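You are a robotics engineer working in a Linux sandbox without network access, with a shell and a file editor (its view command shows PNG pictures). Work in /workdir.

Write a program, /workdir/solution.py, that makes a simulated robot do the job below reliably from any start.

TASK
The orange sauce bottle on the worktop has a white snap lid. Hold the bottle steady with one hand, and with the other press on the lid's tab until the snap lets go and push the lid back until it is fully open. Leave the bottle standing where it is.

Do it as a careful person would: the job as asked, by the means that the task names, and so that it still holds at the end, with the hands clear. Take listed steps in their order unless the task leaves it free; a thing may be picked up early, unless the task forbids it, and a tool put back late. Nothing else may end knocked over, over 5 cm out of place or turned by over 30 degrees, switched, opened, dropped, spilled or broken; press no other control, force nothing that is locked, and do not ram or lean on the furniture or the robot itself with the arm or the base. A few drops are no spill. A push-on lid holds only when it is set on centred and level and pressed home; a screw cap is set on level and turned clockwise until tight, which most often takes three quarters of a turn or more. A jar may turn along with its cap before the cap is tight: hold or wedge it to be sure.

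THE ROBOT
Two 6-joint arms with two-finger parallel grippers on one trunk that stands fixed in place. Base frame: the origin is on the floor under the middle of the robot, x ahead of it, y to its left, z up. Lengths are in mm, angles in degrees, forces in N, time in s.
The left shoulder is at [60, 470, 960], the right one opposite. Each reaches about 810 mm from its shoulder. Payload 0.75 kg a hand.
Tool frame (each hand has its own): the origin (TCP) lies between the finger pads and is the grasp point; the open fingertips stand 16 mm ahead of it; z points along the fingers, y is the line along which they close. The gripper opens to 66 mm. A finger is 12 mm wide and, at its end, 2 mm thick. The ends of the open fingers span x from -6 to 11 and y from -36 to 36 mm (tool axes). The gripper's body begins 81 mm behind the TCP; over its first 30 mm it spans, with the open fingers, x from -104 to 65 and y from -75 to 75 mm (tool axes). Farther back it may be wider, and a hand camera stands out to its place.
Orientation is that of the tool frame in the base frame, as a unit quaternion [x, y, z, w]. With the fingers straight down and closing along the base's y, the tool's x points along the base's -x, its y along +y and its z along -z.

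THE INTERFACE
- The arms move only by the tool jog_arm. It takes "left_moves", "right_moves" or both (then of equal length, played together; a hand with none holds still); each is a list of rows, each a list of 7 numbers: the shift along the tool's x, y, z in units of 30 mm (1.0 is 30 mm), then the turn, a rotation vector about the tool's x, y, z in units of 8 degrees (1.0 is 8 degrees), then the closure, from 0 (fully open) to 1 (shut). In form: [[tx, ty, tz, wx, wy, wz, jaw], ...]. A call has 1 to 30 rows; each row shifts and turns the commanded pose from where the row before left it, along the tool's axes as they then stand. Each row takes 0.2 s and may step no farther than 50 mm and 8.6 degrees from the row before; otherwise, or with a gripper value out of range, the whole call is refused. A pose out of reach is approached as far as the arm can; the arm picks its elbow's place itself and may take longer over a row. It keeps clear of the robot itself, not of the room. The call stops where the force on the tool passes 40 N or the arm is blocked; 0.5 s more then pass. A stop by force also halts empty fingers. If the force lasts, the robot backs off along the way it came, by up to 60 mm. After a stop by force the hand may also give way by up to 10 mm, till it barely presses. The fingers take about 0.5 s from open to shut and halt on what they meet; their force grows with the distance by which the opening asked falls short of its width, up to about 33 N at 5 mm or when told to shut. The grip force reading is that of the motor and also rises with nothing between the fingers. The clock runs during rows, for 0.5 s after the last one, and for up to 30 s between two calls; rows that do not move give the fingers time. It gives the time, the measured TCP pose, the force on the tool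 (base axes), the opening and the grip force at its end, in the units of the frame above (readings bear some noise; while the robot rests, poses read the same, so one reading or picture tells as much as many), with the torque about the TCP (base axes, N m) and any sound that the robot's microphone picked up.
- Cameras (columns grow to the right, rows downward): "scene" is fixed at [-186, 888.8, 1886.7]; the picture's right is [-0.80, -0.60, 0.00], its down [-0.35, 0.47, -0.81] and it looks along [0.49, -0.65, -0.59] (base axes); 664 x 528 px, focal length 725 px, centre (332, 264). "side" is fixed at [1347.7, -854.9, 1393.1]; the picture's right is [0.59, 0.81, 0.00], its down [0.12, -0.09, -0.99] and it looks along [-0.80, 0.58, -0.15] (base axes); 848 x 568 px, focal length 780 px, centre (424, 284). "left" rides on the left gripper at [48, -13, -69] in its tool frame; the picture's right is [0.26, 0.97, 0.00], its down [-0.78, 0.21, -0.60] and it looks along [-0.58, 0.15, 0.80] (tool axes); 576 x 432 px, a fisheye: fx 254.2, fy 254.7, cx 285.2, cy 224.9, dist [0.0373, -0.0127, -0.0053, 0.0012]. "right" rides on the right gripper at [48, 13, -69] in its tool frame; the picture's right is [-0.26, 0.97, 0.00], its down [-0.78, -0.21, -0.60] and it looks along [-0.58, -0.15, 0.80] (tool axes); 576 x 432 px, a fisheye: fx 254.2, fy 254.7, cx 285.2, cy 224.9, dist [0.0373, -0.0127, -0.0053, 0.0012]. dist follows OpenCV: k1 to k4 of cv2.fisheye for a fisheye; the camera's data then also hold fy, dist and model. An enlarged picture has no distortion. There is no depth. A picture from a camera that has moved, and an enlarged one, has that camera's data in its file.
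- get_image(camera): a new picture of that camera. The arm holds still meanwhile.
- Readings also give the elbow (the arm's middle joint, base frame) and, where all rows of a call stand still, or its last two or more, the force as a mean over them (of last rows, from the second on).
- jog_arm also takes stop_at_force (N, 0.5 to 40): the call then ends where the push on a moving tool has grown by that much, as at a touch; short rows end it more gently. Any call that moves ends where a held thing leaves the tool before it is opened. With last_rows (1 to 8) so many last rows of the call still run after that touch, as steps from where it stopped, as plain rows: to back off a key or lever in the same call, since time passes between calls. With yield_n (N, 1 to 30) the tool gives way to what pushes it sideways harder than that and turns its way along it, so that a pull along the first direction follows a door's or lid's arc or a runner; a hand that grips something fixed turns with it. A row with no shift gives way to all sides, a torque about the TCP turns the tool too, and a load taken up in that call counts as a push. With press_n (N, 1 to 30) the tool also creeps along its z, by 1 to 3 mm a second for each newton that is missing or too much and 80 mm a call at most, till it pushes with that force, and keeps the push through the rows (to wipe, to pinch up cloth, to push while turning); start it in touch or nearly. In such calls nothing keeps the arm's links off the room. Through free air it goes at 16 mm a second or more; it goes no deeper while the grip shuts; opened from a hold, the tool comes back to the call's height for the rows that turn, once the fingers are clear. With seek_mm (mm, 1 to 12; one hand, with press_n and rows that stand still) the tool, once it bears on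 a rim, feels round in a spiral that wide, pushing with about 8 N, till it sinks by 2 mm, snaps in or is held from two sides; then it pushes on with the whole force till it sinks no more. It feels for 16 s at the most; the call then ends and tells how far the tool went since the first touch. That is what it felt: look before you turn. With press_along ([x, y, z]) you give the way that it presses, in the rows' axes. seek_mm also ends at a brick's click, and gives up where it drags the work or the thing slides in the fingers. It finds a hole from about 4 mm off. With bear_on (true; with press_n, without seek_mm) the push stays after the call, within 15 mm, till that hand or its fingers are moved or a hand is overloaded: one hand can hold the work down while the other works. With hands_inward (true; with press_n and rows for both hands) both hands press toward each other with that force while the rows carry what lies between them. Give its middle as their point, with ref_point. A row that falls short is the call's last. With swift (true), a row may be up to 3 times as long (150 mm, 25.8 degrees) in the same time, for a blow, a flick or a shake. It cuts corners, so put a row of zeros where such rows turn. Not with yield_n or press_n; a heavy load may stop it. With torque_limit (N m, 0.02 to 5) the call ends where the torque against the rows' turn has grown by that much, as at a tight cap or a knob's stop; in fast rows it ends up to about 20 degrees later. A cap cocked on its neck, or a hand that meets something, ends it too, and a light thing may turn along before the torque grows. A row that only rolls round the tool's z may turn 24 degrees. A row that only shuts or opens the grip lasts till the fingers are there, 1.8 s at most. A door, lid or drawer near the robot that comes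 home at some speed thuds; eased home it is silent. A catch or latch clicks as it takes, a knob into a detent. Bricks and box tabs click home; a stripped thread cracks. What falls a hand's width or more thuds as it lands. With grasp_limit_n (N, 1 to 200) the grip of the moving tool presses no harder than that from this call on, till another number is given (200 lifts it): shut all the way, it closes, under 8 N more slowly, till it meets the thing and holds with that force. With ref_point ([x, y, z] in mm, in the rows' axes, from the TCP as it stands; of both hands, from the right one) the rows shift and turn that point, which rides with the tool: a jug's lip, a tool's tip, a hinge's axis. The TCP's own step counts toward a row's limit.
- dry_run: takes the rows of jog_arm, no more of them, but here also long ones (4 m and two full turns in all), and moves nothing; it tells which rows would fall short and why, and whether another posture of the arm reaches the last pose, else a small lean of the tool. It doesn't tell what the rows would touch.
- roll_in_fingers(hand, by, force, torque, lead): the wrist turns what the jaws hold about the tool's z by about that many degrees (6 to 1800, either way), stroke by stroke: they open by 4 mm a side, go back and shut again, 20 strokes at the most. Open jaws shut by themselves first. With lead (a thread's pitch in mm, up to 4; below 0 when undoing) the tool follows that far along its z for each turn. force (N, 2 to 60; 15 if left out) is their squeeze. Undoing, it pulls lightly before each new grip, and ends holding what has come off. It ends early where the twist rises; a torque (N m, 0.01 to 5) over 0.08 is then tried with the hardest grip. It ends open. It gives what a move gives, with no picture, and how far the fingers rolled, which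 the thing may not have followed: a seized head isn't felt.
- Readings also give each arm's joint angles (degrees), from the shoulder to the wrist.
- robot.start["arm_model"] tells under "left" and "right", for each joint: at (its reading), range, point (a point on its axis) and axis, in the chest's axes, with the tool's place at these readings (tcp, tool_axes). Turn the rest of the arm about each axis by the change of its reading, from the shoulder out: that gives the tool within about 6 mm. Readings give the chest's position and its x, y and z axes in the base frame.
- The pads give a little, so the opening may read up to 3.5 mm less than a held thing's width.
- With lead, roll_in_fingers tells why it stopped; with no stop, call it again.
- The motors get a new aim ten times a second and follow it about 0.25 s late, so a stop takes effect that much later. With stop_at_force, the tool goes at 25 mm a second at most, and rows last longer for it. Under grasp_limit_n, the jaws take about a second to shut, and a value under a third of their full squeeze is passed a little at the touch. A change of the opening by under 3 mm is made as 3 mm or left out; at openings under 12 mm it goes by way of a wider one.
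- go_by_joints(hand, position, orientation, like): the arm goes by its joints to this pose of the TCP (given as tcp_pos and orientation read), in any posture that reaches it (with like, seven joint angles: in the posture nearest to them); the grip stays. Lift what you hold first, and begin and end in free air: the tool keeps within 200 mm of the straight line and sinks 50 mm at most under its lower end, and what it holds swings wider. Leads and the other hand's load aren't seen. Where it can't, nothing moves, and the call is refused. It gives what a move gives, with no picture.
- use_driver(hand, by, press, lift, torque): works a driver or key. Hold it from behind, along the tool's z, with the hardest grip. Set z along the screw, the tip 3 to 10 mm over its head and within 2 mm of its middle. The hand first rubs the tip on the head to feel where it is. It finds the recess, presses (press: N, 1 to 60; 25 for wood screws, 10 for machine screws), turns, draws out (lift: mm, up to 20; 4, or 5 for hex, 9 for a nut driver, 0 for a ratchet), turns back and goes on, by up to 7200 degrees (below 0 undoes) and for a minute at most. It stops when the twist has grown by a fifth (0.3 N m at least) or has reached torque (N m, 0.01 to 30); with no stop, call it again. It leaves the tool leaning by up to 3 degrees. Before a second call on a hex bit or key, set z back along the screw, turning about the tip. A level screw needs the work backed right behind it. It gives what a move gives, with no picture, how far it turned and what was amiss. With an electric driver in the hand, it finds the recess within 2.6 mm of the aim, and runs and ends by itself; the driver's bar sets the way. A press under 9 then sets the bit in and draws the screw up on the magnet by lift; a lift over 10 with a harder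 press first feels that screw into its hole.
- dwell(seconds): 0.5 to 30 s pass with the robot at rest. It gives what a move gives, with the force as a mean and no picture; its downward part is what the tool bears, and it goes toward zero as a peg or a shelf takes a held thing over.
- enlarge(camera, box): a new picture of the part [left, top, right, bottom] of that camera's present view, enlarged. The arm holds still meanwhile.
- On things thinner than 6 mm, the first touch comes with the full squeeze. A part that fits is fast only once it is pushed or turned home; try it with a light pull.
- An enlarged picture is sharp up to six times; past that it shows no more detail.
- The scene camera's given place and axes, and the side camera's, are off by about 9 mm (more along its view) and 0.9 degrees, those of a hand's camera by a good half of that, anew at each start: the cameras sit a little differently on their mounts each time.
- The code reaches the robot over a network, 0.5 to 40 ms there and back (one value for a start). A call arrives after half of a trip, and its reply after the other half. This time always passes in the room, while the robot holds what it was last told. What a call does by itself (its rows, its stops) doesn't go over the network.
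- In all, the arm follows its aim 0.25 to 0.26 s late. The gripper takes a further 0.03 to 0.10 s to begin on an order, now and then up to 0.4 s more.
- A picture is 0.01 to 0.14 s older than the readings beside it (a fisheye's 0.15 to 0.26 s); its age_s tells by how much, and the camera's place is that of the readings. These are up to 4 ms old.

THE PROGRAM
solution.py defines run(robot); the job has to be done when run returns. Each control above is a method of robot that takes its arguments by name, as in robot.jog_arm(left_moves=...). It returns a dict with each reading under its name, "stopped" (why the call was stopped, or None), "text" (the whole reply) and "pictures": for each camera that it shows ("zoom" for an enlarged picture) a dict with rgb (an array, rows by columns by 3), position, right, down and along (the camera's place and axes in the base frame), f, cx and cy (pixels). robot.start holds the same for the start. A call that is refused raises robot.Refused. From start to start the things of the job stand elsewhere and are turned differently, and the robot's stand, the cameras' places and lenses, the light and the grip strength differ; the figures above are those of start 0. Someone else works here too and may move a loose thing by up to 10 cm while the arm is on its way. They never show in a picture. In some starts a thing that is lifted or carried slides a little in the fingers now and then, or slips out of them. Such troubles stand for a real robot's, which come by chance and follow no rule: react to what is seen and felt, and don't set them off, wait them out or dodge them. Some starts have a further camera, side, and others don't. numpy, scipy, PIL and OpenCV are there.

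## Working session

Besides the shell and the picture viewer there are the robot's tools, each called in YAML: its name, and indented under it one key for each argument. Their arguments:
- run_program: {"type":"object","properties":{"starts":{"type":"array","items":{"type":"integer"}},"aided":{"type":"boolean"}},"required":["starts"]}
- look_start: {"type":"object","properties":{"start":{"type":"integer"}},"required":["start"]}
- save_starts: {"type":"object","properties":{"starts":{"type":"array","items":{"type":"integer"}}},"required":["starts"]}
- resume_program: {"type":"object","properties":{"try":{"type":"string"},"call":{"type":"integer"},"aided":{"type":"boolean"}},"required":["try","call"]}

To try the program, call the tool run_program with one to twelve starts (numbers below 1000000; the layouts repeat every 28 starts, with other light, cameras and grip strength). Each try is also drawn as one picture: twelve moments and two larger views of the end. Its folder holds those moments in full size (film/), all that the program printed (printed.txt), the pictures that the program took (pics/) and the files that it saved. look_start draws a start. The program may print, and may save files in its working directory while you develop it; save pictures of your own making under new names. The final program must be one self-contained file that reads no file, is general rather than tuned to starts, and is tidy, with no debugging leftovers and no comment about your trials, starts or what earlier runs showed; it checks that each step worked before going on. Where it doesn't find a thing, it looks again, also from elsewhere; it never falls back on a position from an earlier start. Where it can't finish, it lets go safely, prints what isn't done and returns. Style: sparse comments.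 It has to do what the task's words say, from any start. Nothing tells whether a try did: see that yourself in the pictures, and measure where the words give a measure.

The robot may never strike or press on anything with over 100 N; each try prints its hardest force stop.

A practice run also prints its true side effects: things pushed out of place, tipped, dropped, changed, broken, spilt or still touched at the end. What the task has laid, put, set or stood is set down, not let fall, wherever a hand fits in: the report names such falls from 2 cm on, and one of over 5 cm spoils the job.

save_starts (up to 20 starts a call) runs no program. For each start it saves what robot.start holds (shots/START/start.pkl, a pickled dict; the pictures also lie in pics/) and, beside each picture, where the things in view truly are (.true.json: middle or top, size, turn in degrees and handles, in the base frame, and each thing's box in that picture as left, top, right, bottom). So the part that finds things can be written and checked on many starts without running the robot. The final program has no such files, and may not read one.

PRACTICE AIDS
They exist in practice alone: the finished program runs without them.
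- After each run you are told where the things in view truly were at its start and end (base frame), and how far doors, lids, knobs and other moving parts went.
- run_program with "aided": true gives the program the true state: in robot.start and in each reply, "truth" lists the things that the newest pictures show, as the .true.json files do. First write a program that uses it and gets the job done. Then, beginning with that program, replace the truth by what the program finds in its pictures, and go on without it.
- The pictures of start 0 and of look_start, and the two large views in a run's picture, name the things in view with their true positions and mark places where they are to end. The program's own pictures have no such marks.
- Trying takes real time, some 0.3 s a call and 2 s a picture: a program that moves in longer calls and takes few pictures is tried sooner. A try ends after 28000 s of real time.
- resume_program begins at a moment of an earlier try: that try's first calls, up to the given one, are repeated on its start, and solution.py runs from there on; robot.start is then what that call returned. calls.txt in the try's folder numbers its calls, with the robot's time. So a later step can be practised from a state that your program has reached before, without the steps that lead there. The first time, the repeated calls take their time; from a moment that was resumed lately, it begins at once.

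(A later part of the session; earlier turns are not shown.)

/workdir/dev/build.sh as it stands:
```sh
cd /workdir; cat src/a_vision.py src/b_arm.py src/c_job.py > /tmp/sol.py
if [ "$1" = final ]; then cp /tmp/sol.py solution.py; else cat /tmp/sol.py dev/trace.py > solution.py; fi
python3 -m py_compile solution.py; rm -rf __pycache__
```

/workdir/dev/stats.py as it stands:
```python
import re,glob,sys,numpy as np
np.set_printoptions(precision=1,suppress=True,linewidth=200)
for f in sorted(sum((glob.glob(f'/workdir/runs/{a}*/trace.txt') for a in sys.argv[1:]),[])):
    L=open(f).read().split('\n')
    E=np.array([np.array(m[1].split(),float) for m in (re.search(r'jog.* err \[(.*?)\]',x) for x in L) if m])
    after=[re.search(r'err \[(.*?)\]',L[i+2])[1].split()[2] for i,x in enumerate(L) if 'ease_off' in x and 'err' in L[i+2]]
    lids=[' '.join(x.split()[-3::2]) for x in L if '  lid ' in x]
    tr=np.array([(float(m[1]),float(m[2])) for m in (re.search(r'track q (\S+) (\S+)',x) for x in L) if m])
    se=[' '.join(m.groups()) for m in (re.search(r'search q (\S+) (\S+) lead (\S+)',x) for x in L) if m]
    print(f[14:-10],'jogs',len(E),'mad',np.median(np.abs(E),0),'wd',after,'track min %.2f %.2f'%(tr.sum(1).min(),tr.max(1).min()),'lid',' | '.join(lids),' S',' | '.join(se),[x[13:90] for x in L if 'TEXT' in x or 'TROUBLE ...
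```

```bash
cd /workdir && awk '/take_hold/{f=1} f' runs/028_start1427/trace.txt | cut -c1-160 | sed -n '8,80p'; python3 dev/stats.py 028 | cut -c1-260
```

```text
[ 29  42.6]  lid 4.0 4.0 peak 0.72 margin 0.40
[ 29  42.6] == inspect seen 4.0 B[423, -136, 1012] y-171 t0 L-0.0
[ 30  44.8]   grip l tip [ 60.3   6.1 222.3] F [-0.9  2.   2.4] gap 0.0 B[423, -136, 1012] y-171 t0 L-0.0
[ 31  46.5]   jog l tip [ 41.   -0.1 195.8] err [-1.   0.1  0.2] F [-11.3  12.6   0.3] lag [ 0.1 -0.3 -0.6] B[423, -136, 1012] y-171 t0 L-0.0
[ 32  46.5]  track q 0.60 0.95 moved [-0.8 -2.8  3.5] turn [-0.4 -0.5  0.2]
[ 33  47.9]   jog l tip [ 27.7   0.1 190.4] err [-0.3  0.2  0.7] F [-10.7  14.6  -0.7] lag [ 0.1 -0.3 -0.7] B[423, -136, 1012] y-171 t0 L-0.0
[ 34  47.9]  track q 0.45 0.91 moved [ 0.2 -1.2 -0.8] turn [0.3 0.  0.1]
[ 35  49.3]   jog l tip [ 20.6  -1.1 191.4] err [-0.4 -1.   1.6] F [-11.6  15.5  -1.2] lag [ 0.2 -0.3 -0.5] B[423, -136, 1012] y-171 t0 L-0.0
[ 36  49.3]  track q 0.25 0.92 moved [ 0.4  0.4 -0.1] turn [0.1 0.  0.1]
[ 37  50.6]   jog l tip [ 19.2  -1.5 196.3] err [-1.3  0.2 -1. ] F [ 1.1  0.2 -9.1] lag [ 0.1 -2.8 -0.6] B[423, -136, 1012] y-171 t0 L0.1
[ 38  50.6]  track q 0.05 0.86 moved [ 0.2  0.1 -0.1] turn [0.  0.2 0. ]
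[ 39  52.0]   jog l tip [ 17.4  -1.8 196.6] err [-1.6  0.  -5.4] F [ -3.4   6.4 -13.2] lag [-0.  -3.2 -0.7] B[424, -137, 1012] y-171 t0 L0.8
[ 40  53.3]   jog l tip [ 17.7  -2.7 208.1] err [ 0.1 -0.9  5.2] F [ 2.7 -1.3 -7.8] lag [ 0.  -3.2 -0.5] B[424, -137, 1012] y-171 t0 L17.0
[ 41  54.9]   jog l tip [ 14.1   2.6 226.3] err [-1.   2.8  8.9] F [ 1.6 -0.4 -6.9] lag [ 0.  -3.   0.2] B[424, -137, 1012] y-171 t0 L30.7
[ 42  56.2]   jog l tip [  7.8   0.7 231.6] err [-0.4  0.9  8.2] F [-11.   15.9  -0.5] lag [ 0.1 -0.3 -0. ] B[424, -137, 1012] y-171 t0 L31.8
[ 43  57.5]   jog l tip [  7.9   0.1 229.3] err [-0.3  0.4  6. ] F [-1.6  3.2  4.3] lag [-0.2 -0.2  0.6] B[424, -137, 1012] y-171 t0 L28.7
[ 44  58.8]   jog l tip [  1.5  -0.  237.5] err [ 0.8  0.2 10.4] F [-11.   16.8   0.2] lag [ 0.2 -0.4 -0.2] B[424, -137, 1012] y-171 t0 L42.3
[ 45  60.1]   jog l tip [  1.3  -0.3 236.8] err [ 0.6 -0.   9.7] F [-7.  11.9  6.6] lag [ 0.3 -0.1  0.8] B[424, -137, 1012] y-171 t0 L41.0
[ 45  60.1] == lift_tab  B[424, -137, 1012] y-171 t0 L41.0
[ 46  61.6]   jog l tip [ 13.5  -2.9 231.5] err [ -2.7  -2.4 -11. ] F [ 14.2 -17.8  -0.7] lag [-0.3 -3.5 -0. ] B[424, -137, 1012] y-171 t0 L30.0
[ 47  63.5]   jog l tip [ 62.    4.6 226.9] err [0.9 0.1 0.9] F [ 14.4 -16.7   0.9] lag [-0.3 -3.2 -0. ] B[424, -137, 1012] y-171 t0 L30.0
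[ 48  65.2]   grip l tip [ 62.2   4.4 227.6] F [ 6.8 -9.1 -2.7] gap 65.8 B[424, -137, 1012] y-171 t0 L30.0
[ 49  65.2]  track q 0.70 0.77 moved [-1.2  3.2 -1.5] turn [ 0.1  0.3 -0.6]
[ 50  65.2]  lid 30.0 30.0 peak 0.60 margin 0.33
[ 50  65.2] == inspect seen 30.0 B[424, -137, 1012] y-171 t0 L30.0
[ 51  67.3]   grip l tip [ 63.4   1.8 230.1] F [ 10.2 -11.1  -0.6] gap 0.0 B[424, -137, 1012] y-171 t0 L29.9
[ 52  69.0]   jog l tip [ 39.4   0.7 187.8] err [-2.5  0.7 -7.6] F [-7.7  8.6  2.4] lag [ 0.1 -0.3 -0.5] B[424, -137, 1012] y-171 t0 L29.9
[ 53  70.3]   jog l tip [ 41.9  -0.5 196.6] err [-0.1 -0.3  0.9] F [ 12.6 -14.2  -3.9] lag [-0.2 -2.6  0. ] B[424, -137, 1012] y-171 t0 L29.9
[ 54  70.3]  track q 0.60 0.88 moved [ 1.5 -3.6  2.2] turn [-0.2 -0.5  0.1]
[ 55  71.7]   jog l tip [ 27.    0.3 192. ] err [-1.1  0.5  2.3] F [-11.7  14.7  -0.8] lag [ 0.1 -0.3 -0.5] B[424, -137, 1012] y-171 t0 L29.9
[ 56  71.7]  track q 0.40 0.83 moved [-0.6 -0.   0.2] turn [-0.2 -0.1  0. ]
[ 57  73.1]   jog l tip [ 20.2  -0.5 192.4] err [-0.8 -0.3  2.8] F [-10.5  14.3  -1. ] lag [ 0.1 -0.3 -0.3] B[424, -137, 1012] y-171 t0 L29.9
[ 58  73.1]  track q 0.25 0.75 moved [-0.4  0.1 -0.8] turn [-0.1 -0.1  0. ]
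[ 59  74.5]   jog l tip [ 19.6  -0.3 201.5] err [-1.2  0.5  2.3] F [ 1.8  0.2 -8.6] lag [ 0.1 -2.9 -0.4] B[424, -137, 1012] y-171 t0 L29.9
[ 60  75.8]   jog l tip [ 19.2   0.3 210.8] err [-0.4  0.6  3.3] F [ 1.1  0.6 -9.4] lag [-0.1 -2.8 -0.6] B[424, -137, 1012] y-171 t0 L29.9
[ 61  77.3]   jog l tip [ 13.2   1.3 218.6] err [-1.8  1.4  1.3] F [ 1.4  0.1 -8.3] lag [ 0.  -3.1 -0.3] B[424, -137, 1012] y-171 t0 L34.2
[ 62  78.6]   jog l tip [  7.3   0.5 226.6] err [-0.9  0.7  3.4] F [-11.3  16.   -1.8] lag [ 0.  -0.3 -0.4] B[424, -137, 1012] y-171 t0 L48.0
[ 63  79.9]   jog l tip [  0.6   0.9 228.2] err [-0.1  1.3  1.3] F [-11.8  15.3  -1.8] lag [ 0.  -0.4 -1. ] B[424, -137, 1012] y-171 t0 L56.8
[ 63  79.9] == lift_tab  B[424, -137, 1012] y-171 t0 L56.8
[ 64  81.5]   jog l tip [ 14.3  -0.1 231.4] err [-1.3 -0.9 -2.7] F [ 14.2 -19.5  -0.4] lag [-0.1 -3.1 -0. ] B[424, -137, 1012] y-171 t0 L57.3
[ 65  83.4]   jog l tip [ 62.1   5.2 226.9] err [1.  0.7 0.9] F [ 13.1 -16.   -0.4] lag [-0.2 -2.8 -0. ] B[424, -137, 1012] y-171 t0 L57.3
[ 66  85.1]   grip l tip [ 62.6   5.1 227.3] F [ 10.6 -11.9  -2.5] gap 65.5 B[424, -137, 1012] y-171 t0 L57.3
[ 67  85.1]  track q 0.70 0.79 moved [ 0.3  3.1 -1.4] turn [ 0.5  0.6 -0.2]
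[ 68  85.1]  lid 58.0 58.0 peak 0.73 margin 0.24
[ 68  85.1] == inspect seen 58.0 B[424, -137, 1012] y-171 t0 L57.3
[ 69  87.2]   grip l tip [ 62.9   3.3 228. ] F [ 9.1 -8.9 -1.6] gap 0.0 B[424, -137, 1012] y-171 t0 L57.3
[ 70  89.1]   jog l tip [ 25.2   1.2 223.3] err [-1.4  1.4  0.5] F [-12.   14.9  -2.2] lag [ 0.1 -0.3 -0.4] B[424, -137, 1012] y-171 t0 L57.2
[ 71  90.6]   jog l tip [  8.5  -0.6 225.8] err [-0.1 -0.4  2.9] F [-11.5  15.3  -1.8] lag [ 0.1 -0.3 -0.3] B[424, -137, 1012] y-171 t0 L57.2
[ 72  91.9]   jog l tip [  1.   -1.3 230.7] err [ 0.5 -0.9  3.7] F [-11.7  16.4  -1.6] lag [ 0.1 -0.4 -0.5] B[424, -137, 1012] y-171 t0 L57.8
[ 73  93.2]   jog l tip [ -8.7  -0.6 230.5] err [-1.3 -0.2  1.4] F [-12.8  16.2  -2. ] lag [ 0.1 -0.4 -0.5] B[424, -137, 1012] y-171 t0 L71.7
[ 74  94.6]   jog l tip [-14.1  -1.5 232.9] err [ 0.7 -1.1  1.3] F [-13.1  17.7  -2. ] lag [ 0.3 -0.4 -0.8] B[424, -137, 1012] y-171 t0 L80.5
[ 75  95.9]   jog l tip [-23.5   0.  232.4] err [-0.8  0.3  0.6] F [-12.5  18.2  -2.1] lag [ 0.1 -0.4 -0.4] B[424, -137, 1012] y-171 t0 L94.1
[ 76  97.2]   jog l tip [-30.5  -0.  234.3] err [0.2 0.3 3.2] F [-12.1  16.4   0.4] lag [ 0.2 -0.4 -0.4] B[424, -137, 1012] y-171 t0 L107.0
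[ 77  98.5]   jog l tip [-39.8   0.  233.1] err [-0.9  0.2  4.5] F [-12.5  18.   -0.5] lag [ 0.2 -0.4  0.2] B[424, -136, 1012] y-171 t0 L123.5
[ 78  99.8]   jog l tip [-46.4   0.8 231.5] err [0.1 1.1 8. ] F [-10.9  15.7   1.2] lag [ 0.1 -0.4 -0.2] B[424, -136, 1012] y-171 t0 L133.3
[ 79 101.2]   jog l tip [-46.4  -2.1 228.5] err [ 0.  -1.7  4.9] F [ 0.7 -1.7  5.3] lag [-0.1 -0.5  0.4] B[424, -136, 1012] y-171 t0 L136.8
[ 80 102.5]   jog l tip [-47.8  -1.8 222.2] err [-0.4  0.1 -1.2] F [-0.9  0.4  3.9] lag [ 0.2 -0.4  0.8] B[424, -136, 1012] y-171 t0 L148.6
[ 81 103.8]   jog l tip [-47.9  -1.8 222.8] err [0.9 0.  5.4] F [ 1.9 -2.8  6.9] lag [ 0.3 -0.2  0.8] B[424, -137, 1012] y-171 t0 L148.6
[ 82 105.1]   jog l tip [-47.8  -2.5 223.6] err [ 1.  -0.6  5.6] F [ 10.2 -10.2  10.1] lag [0.4 0.  0.8] B[424, -137, 1012] y-171 t0 L148.6
[ 82 105.1] == fold_lid  B[424, -137, 1012] y-171 t0 L148.6
[ 83 106.6]   jog l tip [-32.   -4.7 222.7] err [ 0.9 -2.1 -6.6] F [ 14.9 -21.2  -3. ] lag [-0.1 -2.8 -0. ] B[424, -136, 1012] y-171 t0 L148.6
[ 84 109.1]   jog l tip [ 62.1   4.  229.7] err [ 0.9 -0.5  3.7] F [  8.  -10.3  -3.3] lag [ 0.  -2.6 -0. ] B[424, -136, 1012] y-171 t0 L148.6
[ 85 110.8]   grip l tip [ 62.7   3.7 231.1] F [ 8.1 -8.7 -1.9] gap 66.0 B[424, -136, 1012] y-171 t0 L148.7
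[ 86 110.8]  track q 0.71 0.74 moved [ 0.1  0.7 -0.2] turn [ 0.   0.1 -0.1]
[ 87 110.8]  lid 146.0 146.0 peak 0.95 margin 0.29
[ 87 110.8] == inspect seen 146.0 B[424, -136, 1012] y-171 t0 L148.7
[ 87 110.8] == open_lid  B[424, -136, 1012] y-171 t0 L148.7
[ 89 113.0]   ease_off r tip [ 12.5 -10.6 169.2] F [-3.7 -3.   1. ] gap 49.3 B[425, -135, 1012] y-170 t1 L148.7
[ 90 115.0]   grip r tip [ 12.7 -10.4 169.1] F [ 1.5  0.5 -0.9] gap 66.0 B[424, -137, 1012] y-170 t0 L148.7
[ 91 116.5]   jog r tip [ -0.    1.4 165.9] err [-0.7  2.  -6.8] F [10.7  7.7 -5. ] lag [-0.  -1.9 -0. ] B[424, -137, 1012] y-170 t0 L148.7
[ 92 117.8]   jog r tip [  0.9  -1.2 173. ] err [ 0.5 -0.6 -0. ] F [ 0.8 -1.2 -6.5] lag [ 0.1 -1.8 -0.8] B[424, -137, 1012] y-170 t0 L148.7
[ 93 119.3]   jog r tip [-13.9  11.6 172.7] err [-1.6 -0.6 -0.3] F [ 9.3  8.9 -2.3] lag [ 0.2 -1.8 -0. ] B[424, -137, 1012] y-170 t0 L148.7
[ 94 120.8]   jog r tip [-35.7  32.6 174.9] err [-2.  -0.6  1.9] F [11.1  7.8 -2.8] lag [-0.  -1.4 -0. ] B[424, -137, 1012] y-170 t0 L148.7
028_start1412 jogs 60 mad [1.2 0.7 2.7] wd ['-8.1'] track min 0.96 0.89 lid 0.59 0.40 | 0.49 0.34 | 0.91 0.74 | 0.83 0.62  S 0.96 0.98 0.80 | 0.93 0.95 0.87 | 0.89 1.00 0.70 []
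028_start1421 jogs 52 mad [1.  0.9 2.4] wd ['-1.4'] track min 1.24 0.82 lid 0.71 0.46 | 0.71 0.27 | 0.87 0.35 | 0.86 0.33  S 0.93 0.95 0.74 | 0.75 0.97 0.76 | 0.91 0.59 0.69 []
028_start1422 jogs 47 mad [0.6 0.7 1.6] wd ['-2.8'] track min 0.97 0.86 lid 0.71 0.71 | 0.74 0.35 | 0.85 0.44 | 0.82 0.35  S 0.70 1.00 0.60 | 0.66 0.97 0.69 | 0.94 0.74 0.72 []
028_start1423 jogs 50 mad [0.9 1.1 3. ] wd ['-2.7'] track min 0.91 0.75 lid 0.72 0.59 | 0.41 0.23 | 0.82 0.35 | 0.79 0.26  S 0.91 0.87 0.74 | 0.86 0.76 0.73 | 0.86 0.95 0.72 []
028_start1424 jogs 49 mad [0.7 0.8 1.6] wd ['3.3'] track min 1.28 0.82 lid 0.73 0.53 | 0.71 0.30 | 0.92 0.38 | 0.95 0.35  S 0.74 0.98 0.57 | 0.72 0.80 0.71 | 0.77 0.99 0.66 []
028_start1425 jogs 52 mad [0.7 1.  1.8] wd ['-3.7'] track min 1.22 0.84 lid 0.70 0.24 | 0.76 0.31 | 0.90 0.41 | 0.90 0.42  S 0.63 0.86 0.55 | 0.87 0.78 0.69 | 0.81 0.99 0.60 []
028_start1426 jogs 45 mad [0.7 0.7 2.1] wd ['-3.3'] track min 0.96 0.89 lid 0.59 0.47 | 0.72 0.52 | 0.84 0.51 | 0.93 0.65  S 0.69 0.96 0.57 | 0.67 0.97 0.51 | 0.83 0.98 0.73 []
028_start1427 jogs 58 mad [0.9 0.6 2.5] wd ['-6.8'] track min 0.91 0.70 lid 0.72 0.40 | 0.60 0.33 | 0.73 0.24 | 0.95 0.29 | 0.98 0.35  S 0.96 0.93 0.78 | 0.76 0.70 0.72 | 0.92 0.98 0.73 []
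028_start1436 jogs 46 mad [0.7 0.6 1.4] wd ['-3.9'] track min 0.93 0.90 lid 0.57 0.35 | 0.54 0.29 | 0.83 0.68 | 0.75 0.64  S 0.81 0.95 0.60 | 0.90 0.74 0.82 | 0.78 0.97 0.67 []
028_start1440 jogs 47 mad [0.9 0.7 2. ] wd ['-3.5'] track min 0.98 0.91 lid 0.57 0.42 | 0.51 0.40 | 0.83 0.69 | 0.73 0.63  S 0.70 0.97 0.49 | 0.78 0.97 0.72 | 0.82 1.00 0.69 []
028_start1445 jogs 51 mad [1.1 0.4 2.6] wd ['2.8'] track min 0.62 0.57 lid 0.52 0.58 | 0.40 0.23 | 0.74 0.39 | 0.75 0.51  S 0.86 0.86 0.61 | 0.87 0.76 0.78 | 0.86 0.99 0.71 []
028_start1514 jogs 42 mad [0.7 0.8 1.6] wd ['4.7'] track min 1.00 0.76 lid 0.56 0.40 | 0.49 0.49 | 0.87 0.70 | 0.93 0.78  S 0.79 0.99 0.54 | 0.71 0.91 0.41 | 0.79 0.87 0.59 []
```

```bash
cd /workdir && rm -rf src_v3 && cp -r src src_v3 && sh dev/build.sh final && md5sum solution.py && awk 'length > 120' solution.py | wc -l && grep -cE "pickle|truth|trace|open\(" solution.py
```

```text
a302ae58dec4a11e9f8562a2f88bb6e6  solution.py
0
0
```

run_program:
  starts: [28000,28001,28002,28003,28004,28005,28006,28007,28008,28009,28010,28011]

```text
start 28000: the program ran to its end; ended at 120 s after 90 calls; force stops 0; side effects: none; picture: runs/029_start28000/film.png
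truly, at the start (base frame, mm): burger sauce bottle middle [538.0, 18.0, 1012.0], turned -105.0 degrees; burger sauce bottle flip lid middle [538.0, 18.0, 1114.0], turned to -0.0 degrees (shut 0.0, open 150.0)
truly, at the end (base frame, mm): burger sauce bottle middle [537.0, 18.0, 1012.0], turned -104.0 degrees; burger sauce bottle flip lid middle [576.0, 8.0, 1118.0], turned to 150.0 degrees (shut 0.0, open 150.0)
truly, parts that move: burger sauce bottle flip lid turns from 0 (shut) to 150 (open) degrees: -0 at the start, -0 to 150 on the way, 150 at the end; casserole drawer slides from 0 (shut) to 456 (open) mm: 0 at the start, 0 to 0 on the way, 0 at the end
The bottle stands and its lid is fully open (seen at 150 degrees).

start 28001: the program ran to its end; ended at 118 s after 90 calls; force stops 0; side effects: none; picture: runs/029_start28001/film.png
truly, at the start (base frame, mm): burger sauce bottle middle [529.0, -64.0, 1012.0], turned -163.0 degrees; burger sauce bottle flip lid middle [529.0, -64.0, 1114.0], turned to -0.0 degrees (shut 0.0, open 150.0)
truly, at the end (base frame, mm): burger sauce bottle middle [530.0, -63.0, 1012.0], turned -159.0 degrees; burger sauce bottle flip lid middle [544.0, -100.0, 1118.0], turned to 149.9 degrees (shut 0.0, open 150.0)
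truly, parts that move: burger sauce bottle flip lid turns from 0 (shut) to 150 (open) degrees: -0 at the start, -0 to 149.9 on the way, 149.9 at the end; casserole drawer slides from 0 (shut) to 456 (open) mm: 0 at the start, 0 to 0 on the way, 0 at the end
The bottle stands and its lid is fully open (seen at 148 degrees).

start 28002: the program ran to its end; ended at 135 s after 97 calls; force stops 0; side effects: none; picture: runs/029_start28002/film.png
truly, at the start (base frame, mm): burger sauce bottle middle [494.0, -146.0, 1012.0], turned 100.0 degrees; burger sauce bottle flip lid middle [494.0, -146.0, 1114.0], turned to -0.0 degrees (shut 0.0, open 150.0)
truly, at the end (base frame, mm): burger sauce bottle middle [492.0, -150.0, 1012.0], turned 108.0 degrees; burger sauce bottle flip lid middle [454.0, -162.0, 1118.0], turned to 150.0 degrees (shut 0.0, open 150.0)
truly, parts that move: burger sauce bottle flip lid turns from 0 (shut) to 150 (open) degrees: -0 at the start, -0 to 150 on the way, 150 at the end; casserole drawer slides from 0 (shut) to 456 (open) mm: 0 at the start, 0 to 0 on the way, 0 at the end
The bottle stands and its lid is fully open (seen at 152 degrees).

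start 28003: the program ran to its end; ended at 115 s after 83 calls; force stops 0; side effects: none; picture: runs/029_start28003/film.png
truly, at the start (base frame, mm): burger sauce bottle middle [402.0, 21.0, 1012.0], turned -48.0 degrees; burger sauce bottle flip lid middle [402.0, 21.0, 1114.0], turned to -0.0 degrees (shut 0.0, open 150.0)
truly, at the end (base frame, mm): burger sauce bottle middle [404.0, 20.0, 1012.0], turned -49.0 degrees; burger sauce bottle flip lid middle [433.0, 46.0, 1118.0], turned to 150.0 degrees (shut 0.0, open 150.0)
truly, parts that move: burger sauce bottle flip lid turns from 0 (shut) to 150 (open) degrees: -0 at the start, -0 to 150 on the way, 150 at the end; casserole drawer slides from 0 (shut) to 456 (open) mm: 0 at the start, 0 to 0 on the way, 0 at the end
The bottle stands and its lid is fully open (seen at 146 degrees).

start 28004: the program ran to its end; ended at 116 s after 89 calls; force stops 0; side effects: none; picture: runs/029_start28004/film.png
truly, at the start (base frame, mm): burger sauce bottle middle [531.0, -18.0, 1012.0], turned 175.0 degrees; burger sauce bottle flip lid middle [531.0, -18.0, 1114.0], turned to -0.0 degrees (shut 0.0, open 150.0)
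truly, at the end (base frame, mm): burger sauce bottle middle [530.0, -17.0, 1012.0], turned 175.0 degrees; burger sauce bottle flip lid middle [527.0, -57.0, 1118.0], turned to 150.0 degrees (shut 0.0, open 150.0)
truly, parts that move: burger sauce bottle flip lid turns from 0 (shut) to 150 (open) degrees: -0 at the start, -0 to 150 on the way, 150 at the end; casserole drawer slides from 0 (shut) to 456 (open) mm: 0 at the start, 0 to 0 on the way, 0 at the end
The bottle stands and its lid is fully open (seen at 148 degrees).

start 28005: the program ran to its end; ended at 123 s after 88 calls; force stops 0; side effects: none; picture: runs/029_start28005/film.png
truly, at the start (base frame, mm): burger sauce bottle middle [523.0, -21.0, 1012.0], turned -95.0 degrees; burger sauce bottle flip lid middle [523.0, -21.0, 1114.0], turned to -0.0 degrees (shut 0.0, open 150.0)
truly, at the end (base frame, mm): burger sauce bottle middle [523.0, -22.0, 1012.0], turned -95.0 degrees; burger sauce bottle flip lid middle [562.0, -26.0, 1118.0], turned to 150.0 degrees (shut 0.0, open 150.0)
truly, parts that move: burger sauce bottle flip lid turns from 0 (shut) to 150 (open) degrees: -0 at the start, -0 to 150 on the way, 150 at the end; casserole drawer slides from 0 (shut) to 456 (open) mm: 0 at the start, 0 to 0 on the way, 0 at the end
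The bottle stands and its lid is fully open (seen at 148 degrees).

start 28006: the program ran to its end; ended at 126 s after 95 calls; force stops 0; side effects: none; picture: runs/029_start28006/film.png
truly, at the start (base frame, mm): burger sauce bottle middle [478.0, -100.0, 1012.0], turned 18.0 degrees; burger sauce bottle flip lid middle [478.0, -100.0, 1114.0], turned to -0.0 degrees (shut 0.0, open 150.0)
truly, at the end (base frame, mm): burger sauce bottle middle [478.0, -100.0, 1012.0], turned 18.0 degrees; burger sauce bottle flip lid middle [466.0, -62.0, 1118.0], turned to 150.0 degrees (shut 0.0, open 150.0)
truly, parts that move: burger sauce bottle flip lid turns from 0 (shut) to 150 (open) degrees: -0 at the start, -0 to 150 on the way, 150 at the end; casserole drawer slides from 0 (shut) to 456 (open) mm: 0 at the start, 0 to 0 on the way, 0 at the end
The bottle stands and its lid is fully open (seen at 148 degrees).

start 28007: the program ran to its end; ended at 112 s after 84 calls; force stops 0; side effects: none; picture: runs/029_start28007/film.png
truly, at the start (base frame, mm): burger sauce bottle middle [428.0, -19.0, 1012.0], turned 9.0 degrees; burger sauce bottle flip lid middle [428.0, -19.0, 1114.0], turned to -0.0 degrees (shut 0.0, open 150.0)
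truly, at the end (base frame, mm): burger sauce bottle middle [429.0, -20.0, 1012.0], turned 9.0 degrees; burger sauce bottle flip lid middle [423.0, 19.0, 1118.0], turned to 150.0 degrees (shut 0.0, open 150.0)
truly, parts that move: burger sauce bottle flip lid turns from 0 (shut) to 150 (open) degrees: -0 at the start, -0 to 150 on the way, 150 at the end
The bottle stands and its lid is fully open (seen at 150 degrees).

start 28008: the program ran to its end; ended at 139 s after 107 calls; force stops 0; side effects: none; picture: runs/029_start28008/film.png
truly, at the start (base frame, mm): burger sauce bottle middle [496.0, -48.0, 1012.0], turned 124.0 degrees; burger sauce bottle flip lid middle [496.0, -48.0, 1114.0], turned to -0.0 degrees (shut 0.0, open 150.0)
truly, at the end (base frame, mm): burger sauce bottle middle [495.0, -49.0, 1012.0], turned 124.0 degrees; burger sauce bottle flip lid middle [463.0, -71.0, 1118.0], turned to 150.0 degrees (shut 0.0, open 150.0)
truly, parts that move: burger sauce bottle flip lid turns from 0 (shut) to 150 (open) degrees: -0 at the start, -0 to 150 on the way, 150 at the end
The bottle stands and its lid is fully open (seen at 148 degrees).

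start 28009: the program ran to its end; ended at 113 s after 84 calls; force stops 0; side effects: none; picture: runs/029_start28009/film.png
truly, at the start (base frame, mm): burger sauce bottle middle [388.0, -132.0, 1012.0], turned -102.0 degrees; burger sauce bottle flip lid middle [388.0, -132.0, 1114.0], turned to -0.0 degrees (shut 0.0, open 150.0)
truly, at the end (base frame, mm): burger sauce bottle middle [389.0, -131.0, 1012.0], turned -103.0 degrees; burger sauce bottle flip lid middle [428.0, -139.0, 1118.0], turned to 150.0 degrees (shut 0.0, open 150.0)
truly, parts that move: burger sauce bottle flip lid turns from 0 (shut) to 150 (open) degrees: -0 at the start, -0 to 150 on the way, 150 at the end; casserole drawer slides from 0 (shut) to 456 (open) mm: 0 at the start, 0 to 0 on the way, 0 at the end
The bottle stands and its lid is fully open (seen at 150 degrees).

start 28010: the program ran to its end; ended at 109 s after 81 calls; force stops 0; side effects: none; picture: runs/029_start28010/film.png
truly, at the start (base frame, mm): burger sauce bottle middle [487.0, -56.0, 1012.0], turned 53.0 degrees; burger sauce bottle flip lid middle [487.0, -56.0, 1114.0], turned to -0.0 degrees (shut 0.0, open 150.0)
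truly, at the end (base frame, mm): burger sauce bottle middle [486.0, -56.0, 1012.0], turned 53.0 degrees; burger sauce bottle flip lid middle [454.0, -33.0, 1118.0], turned to 150.0 degrees (shut 0.0, open 150.0)
truly, parts that move: burger sauce bottle flip lid turns from 0 (shut) to 150 (open) degrees: -0 at the start, -0 to 150 on the way, 150 at the end
The bottle stands and its lid is fully open (seen at 148 degrees).

start 28011: the program ran to its end; ended at 125 s after 93 calls; force stops 0; side effects: none; picture: runs/029_start28011/film.png
truly, at the start (base frame, mm): burger sauce bottle middle [519.0, -113.0, 1012.0], turned 171.0 degrees; burger sauce bottle flip lid middle [519.0, -113.0, 1114.0], turned to -0.0 degrees (shut 0.0, open 150.0)
truly, at the end (base frame, mm): burger sauce bottle middle [522.0, -115.0, 1012.0], turned 172.0 degrees; burger sauce bottle flip lid middle [516.0, -154.0, 1118.0], turned to 150.0 degrees (shut 0.0, open 150.0)
truly, parts that move: burger sauce bottle flip lid turns from 0 (shut) to 150 (open) degrees: -0 at the start, -0 to 150 on the way, 150 at the end; casserole drawer slides from 0 (shut) to 456 (open) mm: 0 at the start, 0 to 0 on the way, 0 at the end
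The bottle stands and its lid is fully open (seen at 148 degrees).
```

run_program:
  starts: [28012,28013,28014,28015,28016,28017,28018,28019,28020,28021,28022,28023]

```text
start 28012: the program ran to its end; ended at 118 s after 89 calls; force stops 0; side effects: none; picture: runs/030_start28012/film.png
truly, at the start (base frame, mm): burger sauce bottle middle [510.0, -34.0, 1012.0], turned 117.0 degrees; burger sauce bottle flip lid middle [510.0, -34.0, 1114.0], turned to -0.0 degrees (shut 0.0, open 150.0)
truly, at the end (base frame, mm): burger sauce bottle middle [510.0, -33.0, 1012.0], turned 117.0 degrees; burger sauce bottle flip lid middle [474.0, -51.0, 1118.0], turned to 150.0 degrees (shut 0.0, open 150.0)
truly, parts that move: burger sauce bottle flip lid turns from 0 (shut) to 150 (open) degrees: -0 at the start, -0 to 150 on the way, 150 at the end; casserole drawer slides from 0 (shut) to 456 (open) mm: 0 at the start, 0 to 0 on the way, 0 at the end
The bottle stands and its lid is fully open (seen at 148 degrees).

start 28013: the program ran to its end; ended at 113 s after 82 calls; force stops 0; side effects: none; picture: runs/030_start28013/film.png
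truly, at the start (base frame, mm): burger sauce bottle middle [316.0, -184.0, 1012.0], turned -84.0 degrees; burger sauce bottle flip lid middle [316.0, -184.0, 1114.0], turned to -0.0 degrees (shut 0.0, open 150.0)
truly, at the end (base frame, mm): burger sauce bottle middle [316.0, -184.0, 1012.0], turned -84.0 degrees; burger sauce bottle flip lid middle [355.0, -180.0, 1118.0], turned to 149.3 degrees (shut 0.0, open 150.0)
truly, parts that move: burger sauce bottle flip lid turns from 0 (shut) to 150 (open) degrees: -0 at the start, -0 to 149.3 on the way, 149.3 at the end; casserole drawer slides from 0 (shut) to 456 (open) mm: 0 at the start, 0 to 0 on the way, 0 at the end
The bottle stands and its lid is fully open (seen at 148 degrees).

start 28014: the program ran to its end; ended at 116 s after 85 calls; force stops 0; side effects: none; picture: runs/030_start28014/film.png
truly, at the start (base frame, mm): burger sauce bottle middle [567.0, 46.0, 1012.0], turned -11.0 degrees; burger sauce bottle flip lid middle [567.0, 46.0, 1114.0], turned to -0.0 degrees (shut 0.0, open 150.0)
truly, at the end (base frame, mm): burger sauce bottle middle [567.0, 45.0, 1012.0], turned -12.0 degrees; burger sauce bottle flip lid middle [575.0, 84.0, 1118.0], turned to 150.0 degrees (shut 0.0, open 150.0)
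truly, parts that move: burger sauce bottle flip lid turns from 0 (shut) to 150 (open) degrees: -0 at the start, -0 to 150 on the way, 150 at the end; casserole drawer slides from 0 (shut) to 456 (open) mm: 0 at the start, 0 to 0 on the way, 0 at the end
The bottle stands and its lid is fully open (seen at 148 degrees).

start 28015: the program ran to its end; ended at 109 s after 78 calls; force stops 0; side effects: none; picture: runs/030_start28015/film.png
truly, at the start (base frame, mm): burger sauce bottle middle [383.0, -120.0, 1012.0], turned -137.0 degrees; burger sauce bottle flip lid middle [383.0, -120.0, 1114.0], turned to -0.0 degrees (shut 0.0, open 150.0)
truly, at the end (base frame, mm): burger sauce bottle middle [387.0, -118.0, 1012.0], turned -136.0 degrees; burger sauce bottle flip lid middle [414.0, -147.0, 1118.0], turned to 150.0 degrees (shut 0.0, open 150.0)
truly, parts that move: burger sauce bottle flip lid turns from 0 (shut) to 150 (open) degrees: -0 at the start, -0 to 150 on the way, 150 at the end; casserole drawer slides from 0 (shut) to 456 (open) mm: 0 at the start, 0 to 0 on the way, 0 at the end
The bottle stands and its lid is fully open (seen at 148 degrees).

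start 28016: the program ran to its end; ended at 120 s after 89 calls; force stops 0; side effects: none; picture: runs/030_start28016/film.png
truly, at the start (base frame, mm): burger sauce bottle middle [481.0, -23.0, 1012.0], turned 35.0 degrees; burger sauce bottle flip lid middle [481.0, -23.0, 1114.0], turned to -0.0 degrees (shut 0.0, open 150.0)
truly, at the end (base frame, mm): burger sauce bottle middle [481.0, -21.0, 1012.0], turned 34.0 degrees; burger sauce bottle flip lid middle [459.0, 11.0, 1118.0], turned to 150.0 degrees (shut 0.0, open 150.0)
truly, parts that move: burger sauce bottle flip lid turns from 0 (shut) to 150 (open) degrees: -0 at the start, -0 to 150 on the way, 150 at the end; casserole drawer slides from 0 (shut) to 456 (open) mm: 0 at the start, 0 to 0 on the way, 0 at the end
The bottle stands and its lid is fully open (seen at 148 degrees).

start 28017: the program ran to its end; ended at 117 s after 86 calls; force stops 0; side effects: none; picture: runs/030_start28017/film.png
truly, at the start (base frame, mm): burger sauce bottle middle [599.0, 55.0, 1012.0], turned -78.0 degrees; burger sauce bottle flip lid middle [599.0, 55.0, 1114.0], turned to -0.0 degrees (shut 0.0, open 150.0)
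truly, at the end (base frame, mm): burger sauce bottle middle [598.0, 53.0, 1012.0], turned -79.0 degrees; burger sauce bottle flip lid middle [637.0, 61.0, 1118.0], turned to 150.0 degrees (shut 0.0, open 150.0)
truly, parts that move: burger sauce bottle flip lid turns from 0 (shut) to 150 (open) degrees: -0 at the start, -0 to 150 on the way, 150 at the end; pot drawer slides from 0 (shut) to 456 (open) mm: 0 at the start, 0 to 0 on the way, 0 at the end
The bottle stands and its lid is fully open (seen at 150 degrees).

start 28018: the program ran to its end; ended at 106 s after 79 calls; force stops 0; side effects: none; picture: runs/030_start28018/film.png
truly, at the start (base frame, mm): burger sauce bottle middle [413.0, 15.0, 1012.0], turned 58.0 degrees; burger sauce bottle flip lid middle [413.0, 15.0, 1114.0], turned to -0.0 degrees (shut 0.0, open 150.0)
truly, at the end (base frame, mm): burger sauce bottle middle [414.0, 14.0, 1012.0], turned 58.0 degrees; burger sauce bottle flip lid middle [380.0, 35.0, 1118.0], turned to 150.0 degrees (shut 0.0, open 150.0)
truly, parts that move: burger sauce bottle flip lid turns from 0 (shut) to 150 (open) degrees: -0 at the start, -0 to 150 on the way, 150 at the end
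The bottle stands and its lid is fully open (seen at 150 degrees).

start 28019: the program ran to its end; ended at 120 s after 88 calls; force stops 0; side effects: none; picture: runs/030_start28019/film.png
truly, at the start (base frame, mm): burger sauce bottle middle [524.0, 63.0, 1012.0], turned -46.0 degrees; burger sauce bottle flip lid middle [524.0, 63.0, 1114.0], turned to -0.0 degrees (shut 0.0, open 150.0)
truly, at the end (base frame, mm): burger sauce bottle middle [524.0, 62.0, 1012.0], turned -47.0 degrees; burger sauce bottle flip lid middle [553.0, 89.0, 1118.0], turned to 150.0 degrees (shut 0.0, open 150.0)
truly, parts that move: burger sauce bottle flip lid turns from 0 (shut) to 150 (open) degrees: -0 at the start, -0 to 150 on the way, 150 at the end; casserole drawer slides from 0 (shut) to 456 (open) mm: 0 at the start, 0 to 0 on the way, 0 at the end
The bottle stands and its lid is fully open (seen at 146 degrees).

start 28020: the program ran to its end; ended at 113 s after 83 calls; force stops 0; side effects: none; picture: runs/030_start28020/film.png
truly, at the start (base frame, mm): burger sauce bottle middle [435.0, -23.0, 1012.0], turned 154.0 degrees; burger sauce bottle flip lid middle [435.0, -23.0, 1114.0], turned to -0.0 degrees (shut 0.0, open 150.0)
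truly, at the end (base frame, mm): burger sauce bottle middle [434.0, -24.0, 1012.0], turned 156.0 degrees; burger sauce bottle flip lid middle [418.0, -60.0, 1118.0], turned to 150.0 degrees (shut 0.0, open 150.0)
truly, parts that move: burger sauce bottle flip lid turns from 0 (shut) to 150 (open) degrees: -0 at the start, -0 to 150 on the way, 150 at the end; casserole drawer slides from 0 (shut) to 456 (open) mm: 0 at the start, 0 to 0 on the way, 0 at the end
The bottle stands and its lid is fully open (seen at 146 degrees).

start 28021: the program ran to its end; ended at 161 s after 123 calls; force stops 0; side effects: none; picture: runs/030_start28021/film.png
truly, at the start (base frame, mm): burger sauce bottle middle [408.0, 34.0, 1012.0], turned -18.0 degrees; burger sauce bottle flip lid middle [408.0, 34.0, 1114.0], turned to -0.0 degrees (shut 0.0, open 150.0)
truly, at the end (base frame, mm): burger sauce bottle middle [411.0, 34.0, 1012.0], turned -19.0 degrees; burger sauce bottle flip lid middle [423.0, 71.0, 1118.0], turned to 150.0 degrees (shut 0.0, open 150.0)
truly, parts that move: burger sauce bottle flip lid turns from 0 (shut) to 150 (open) degrees: -0 at the start, -0 to 150 on the way, 150 at the end; casserole drawer slides from 0 (shut) to 456 (open) mm: 0 at the start, 0 to 0 on the way, 0 at the end
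The bottle stands and its lid is fully open (seen at 146 degrees).

start 28022: the program ran to its end; ended at 203 s after 159 calls; force stops 0; side effects: none; picture: runs/030_start28022/film.png
truly, at the start (base frame, mm): burger sauce bottle middle [453.0, 5.0, 1012.0], turned -13.0 degrees; burger sauce bottle flip lid middle [453.0, 5.0, 1114.0], turned to -0.0 degrees (shut 0.0, open 150.0)
truly, at the end (base frame, mm): burger sauce bottle middle [455.0, 4.0, 1012.0], turned -15.0 degrees; burger sauce bottle flip lid middle [465.0, 43.0, 1118.0], turned to 150.0 degrees (shut 0.0, open 150.0)
truly, parts that move: burger sauce bottle flip lid turns from 0 (shut) to 150 (open) degrees: -0 at the start, -0 to 150 on the way, 150 at the end
The bottle stands and its lid is fully open (seen at 148 degrees).

start 28023: the program ran to its end; ended at 114 s after 86 calls; force stops 0; side effects: none; picture: runs/030_start28023/film.png
truly, at the start (base frame, mm): burger sauce bottle middle [510.0, 14.0, 1012.0], turned -150.0 degrees; burger sauce bottle flip lid middle [510.0, 14.0, 1114.0], turned to -0.0 degrees (shut 0.0, open 150.0)
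truly, at the end (base frame, mm): burger sauce bottle middle [511.0, 15.0, 1012.0], turned -149.0 degrees; burger sauce bottle flip lid middle [531.0, -19.0, 1118.0], turned to 150.0 degrees (shut 0.0, open 150.0)
truly, parts that move: burger sauce bottle flip lid turns from 0 (shut) to 150 (open) degrees: -0 at the start, -0 to 150 on the way, 150 at the end; casserole drawer slides from 0 (shut) to 456 (open) mm: 0 at the start, 0 to 0 on the way, 0 at the end
The bottle stands and its lid is fully open (seen at 146 degrees).
```

View /workdir/runs/029_start28002/film.png

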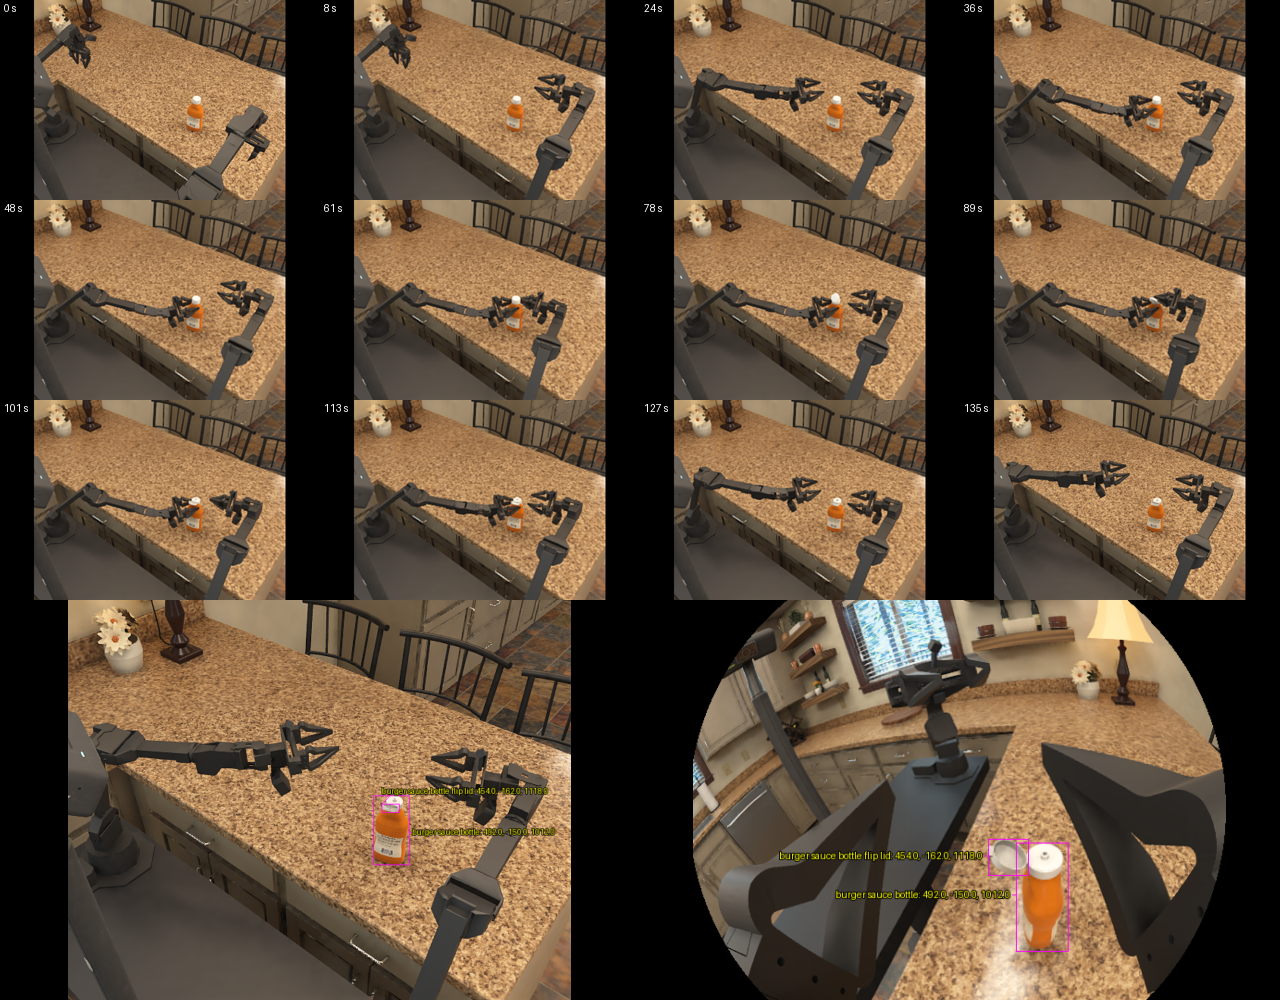

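```bash
cd /workdir && python3 - <<'E'
from PIL import Image, ImageDraw
import glob
for s,o in (('030_start28022','m1'),('030_start28021','m2')):
    fs=sorted(glob.glob(f'runs/{s}/pics/*_zoom.png'))[7:]
    n=8; W=Image.new('RGB',(240*n,240*((len(fs)+n-1)//n)))
    for k,f in enumerate(fs):
        i=Image.open(f).convert('RGB').resize((240,240),Image.LANCZOS); ImageDraw.Draw(i).text((3,3),f[-12:-9],fill=(255,255,0)); W.paste(i,(240*(k%n),240*(k//n)))
    W.save(f'/tmp/{o}.png')
    print(s,' '.join(l.split()[0]+':'+l.split()[1]+l.split()[3][0] for l in open(f'runs/{s}/calls.txt')))
E
```

```text
030_start28022 1:0.6g 2:8.0j 3:10.5j 4:12.4j 5:12.4g 6:12.8e 7:20.1j 8:22.9j 9:24.8j 10:24.8g 11:25.1e 12:28.5j 13:28.6e 14:30.6j 15:30.6e 16:32.2j 17:32.3e 18:33.9j 19:35.4j 20:35.4e 21:37.0j 22:39.1j 23:39.1e 24:39.2e 25:41.9j 26:43.2j 27:43.2e 28:43.3e 29:45.6j 30:47.5j 31:47.6e 32:49.2j 33:49.2e 34:50.6j 35:52.0j 36:53.3j 37:53.3e 38:54.7j 39:54.8e 40:56.2j 41:57.7j 42:59.2j 43:60.7j 44:62.1j 45:63.4j 46:64.9j 47:66.8j 48:69.0j 49:69.0e 50:69.1e 51:71.3j 52:73.0j 53:73.0e 54:74.7j 55:76.0j 56:76.0e 57:77.4j 58:78.7j 59:80.0j 60:80.1e 61:81.7j 62:81.7e 63:83.1j 64:84.4j 65:85.8j 66:87.1j 67:88.4j 68:89.7j 69:91.3j 70:92.8j 71:94.7j 72:96.0j 73:99.0j 74:99.0e 75:99.1e 76:101.2j 77:102.9j 78:104.4j 79:104.4e 80:106.0j 81:107.3j 82:107.4e 83:108.8j 84:110.1j 85:111.5j 86:111.5e 87:112.9j 88:112.9e 89:114.3j 90:114.4e 91:115.8j 92:117.1j 93:118.4j 94:119.7j 95:121.2j 96:122.6j 97:124.1j 98:125.6j 99:127.5j 100:128.9j 101:131.0j 102:131.0e 103:131.1e 104:133.3j 105:135.0j 106:136.3j 107:136.3e 108:137.7j 109:139.1j 110:139.1e 111:140.5j 112:141.8j 113:143.1j 114:144.4j 115:144.5e 116:145.8j 117:145.9e 118:147.3j 119:148.6j 120:149.9j 121:151.2j 122:152.5j 123:153.9j 124:155.4j 125:157.3j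 126:160.3j 127:160.3e 128:160.4e 129:162.4j 130:164.1j 131:165.6j 132:166.9j 133:168.3j 134:169.6j 135:170.9j 136:172.2j 137:173.5j 138:174.9j 139:176.2j 140:177.7j 141:180.2j 142:182.4j 143:182.4e 144:182.5e 145:183.7j 146:184.6j 147:185.5j 148:186.4j 149:187.9j 150:189.4j 151:191.0j 152:192.5j 153:195.2j 154:196.5j 155:196.6e 156:196.7e 157:199.1j 158:201.0j 159:203.0j
030_start28021 1:0.7g 2:8.3j 3:10.9j 4:12.8j 5:12.9g 6:13.2e 7:20.5j 8:23.0j 9:25.0j 10:25.0g 11:25.3e 12:28.6j 13:28.6e 14:30.6j 15:30.7e 16:32.3j 17:32.3e 18:34.0j 19:35.5j 20:35.6e 21:37.2j 22:39.3j 23:39.4e 24:39.5e 25:41.7j 26:43.0j 27:43.1e 28:43.2e 29:45.3j 30:47.1j 31:47.1e 32:48.7j 33:48.8e 34:50.2j 35:50.3e 36:51.7j 37:53.0j 38:54.6j 39:55.9j 40:57.3j 41:58.6j 42:60.1j 43:61.7j 44:63.6j 45:65.0j 46:66.7j 47:66.7e 48:66.9e 49:69.0j 50:70.8j 51:72.3j 52:72.4e 53:74.0j 54:74.0e 55:75.5j 56:75.5e 57:76.9j 58:78.3j 59:79.6j 60:81.0j 61:82.3j 62:83.6j 63:85.0j 64:86.3j 65:87.9j 66:89.8j 67:91.6j 68:91.6e 69:91.8e 70:93.9j 71:95.7j 72:97.2j 73:97.3e 74:98.7j 75:98.7e 76:100.1j 77:101.5j 78:102.8j 79:102.8e 80:104.3j 81:104.3e 82:105.7j 83:107.0j 84:108.6j 85:109.9j 86:111.3j 87:112.6j 88:114.2j 89:116.1j 90:117.8j 91:117.9e 92:118.0e 93:120.1j 94:121.8j 95:123.4j 96:124.7j 97:126.0j 98:127.4j 99:128.7j 100:130.1j 101:131.4j 102:132.7j 103:134.1j 104:135.4j 105:137.0j 106:139.5j 107:141.2j 108:141.3e 109:141.4e 110:142.6j 111:143.6j 112:144.5j 113:146.0j 114:147.6j 115:149.1j 116:150.7j 117:153.4j 118:154.7j 119:154.8e 120:154.9e 121:157.3j 122:159.2j 123:161.1j
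```

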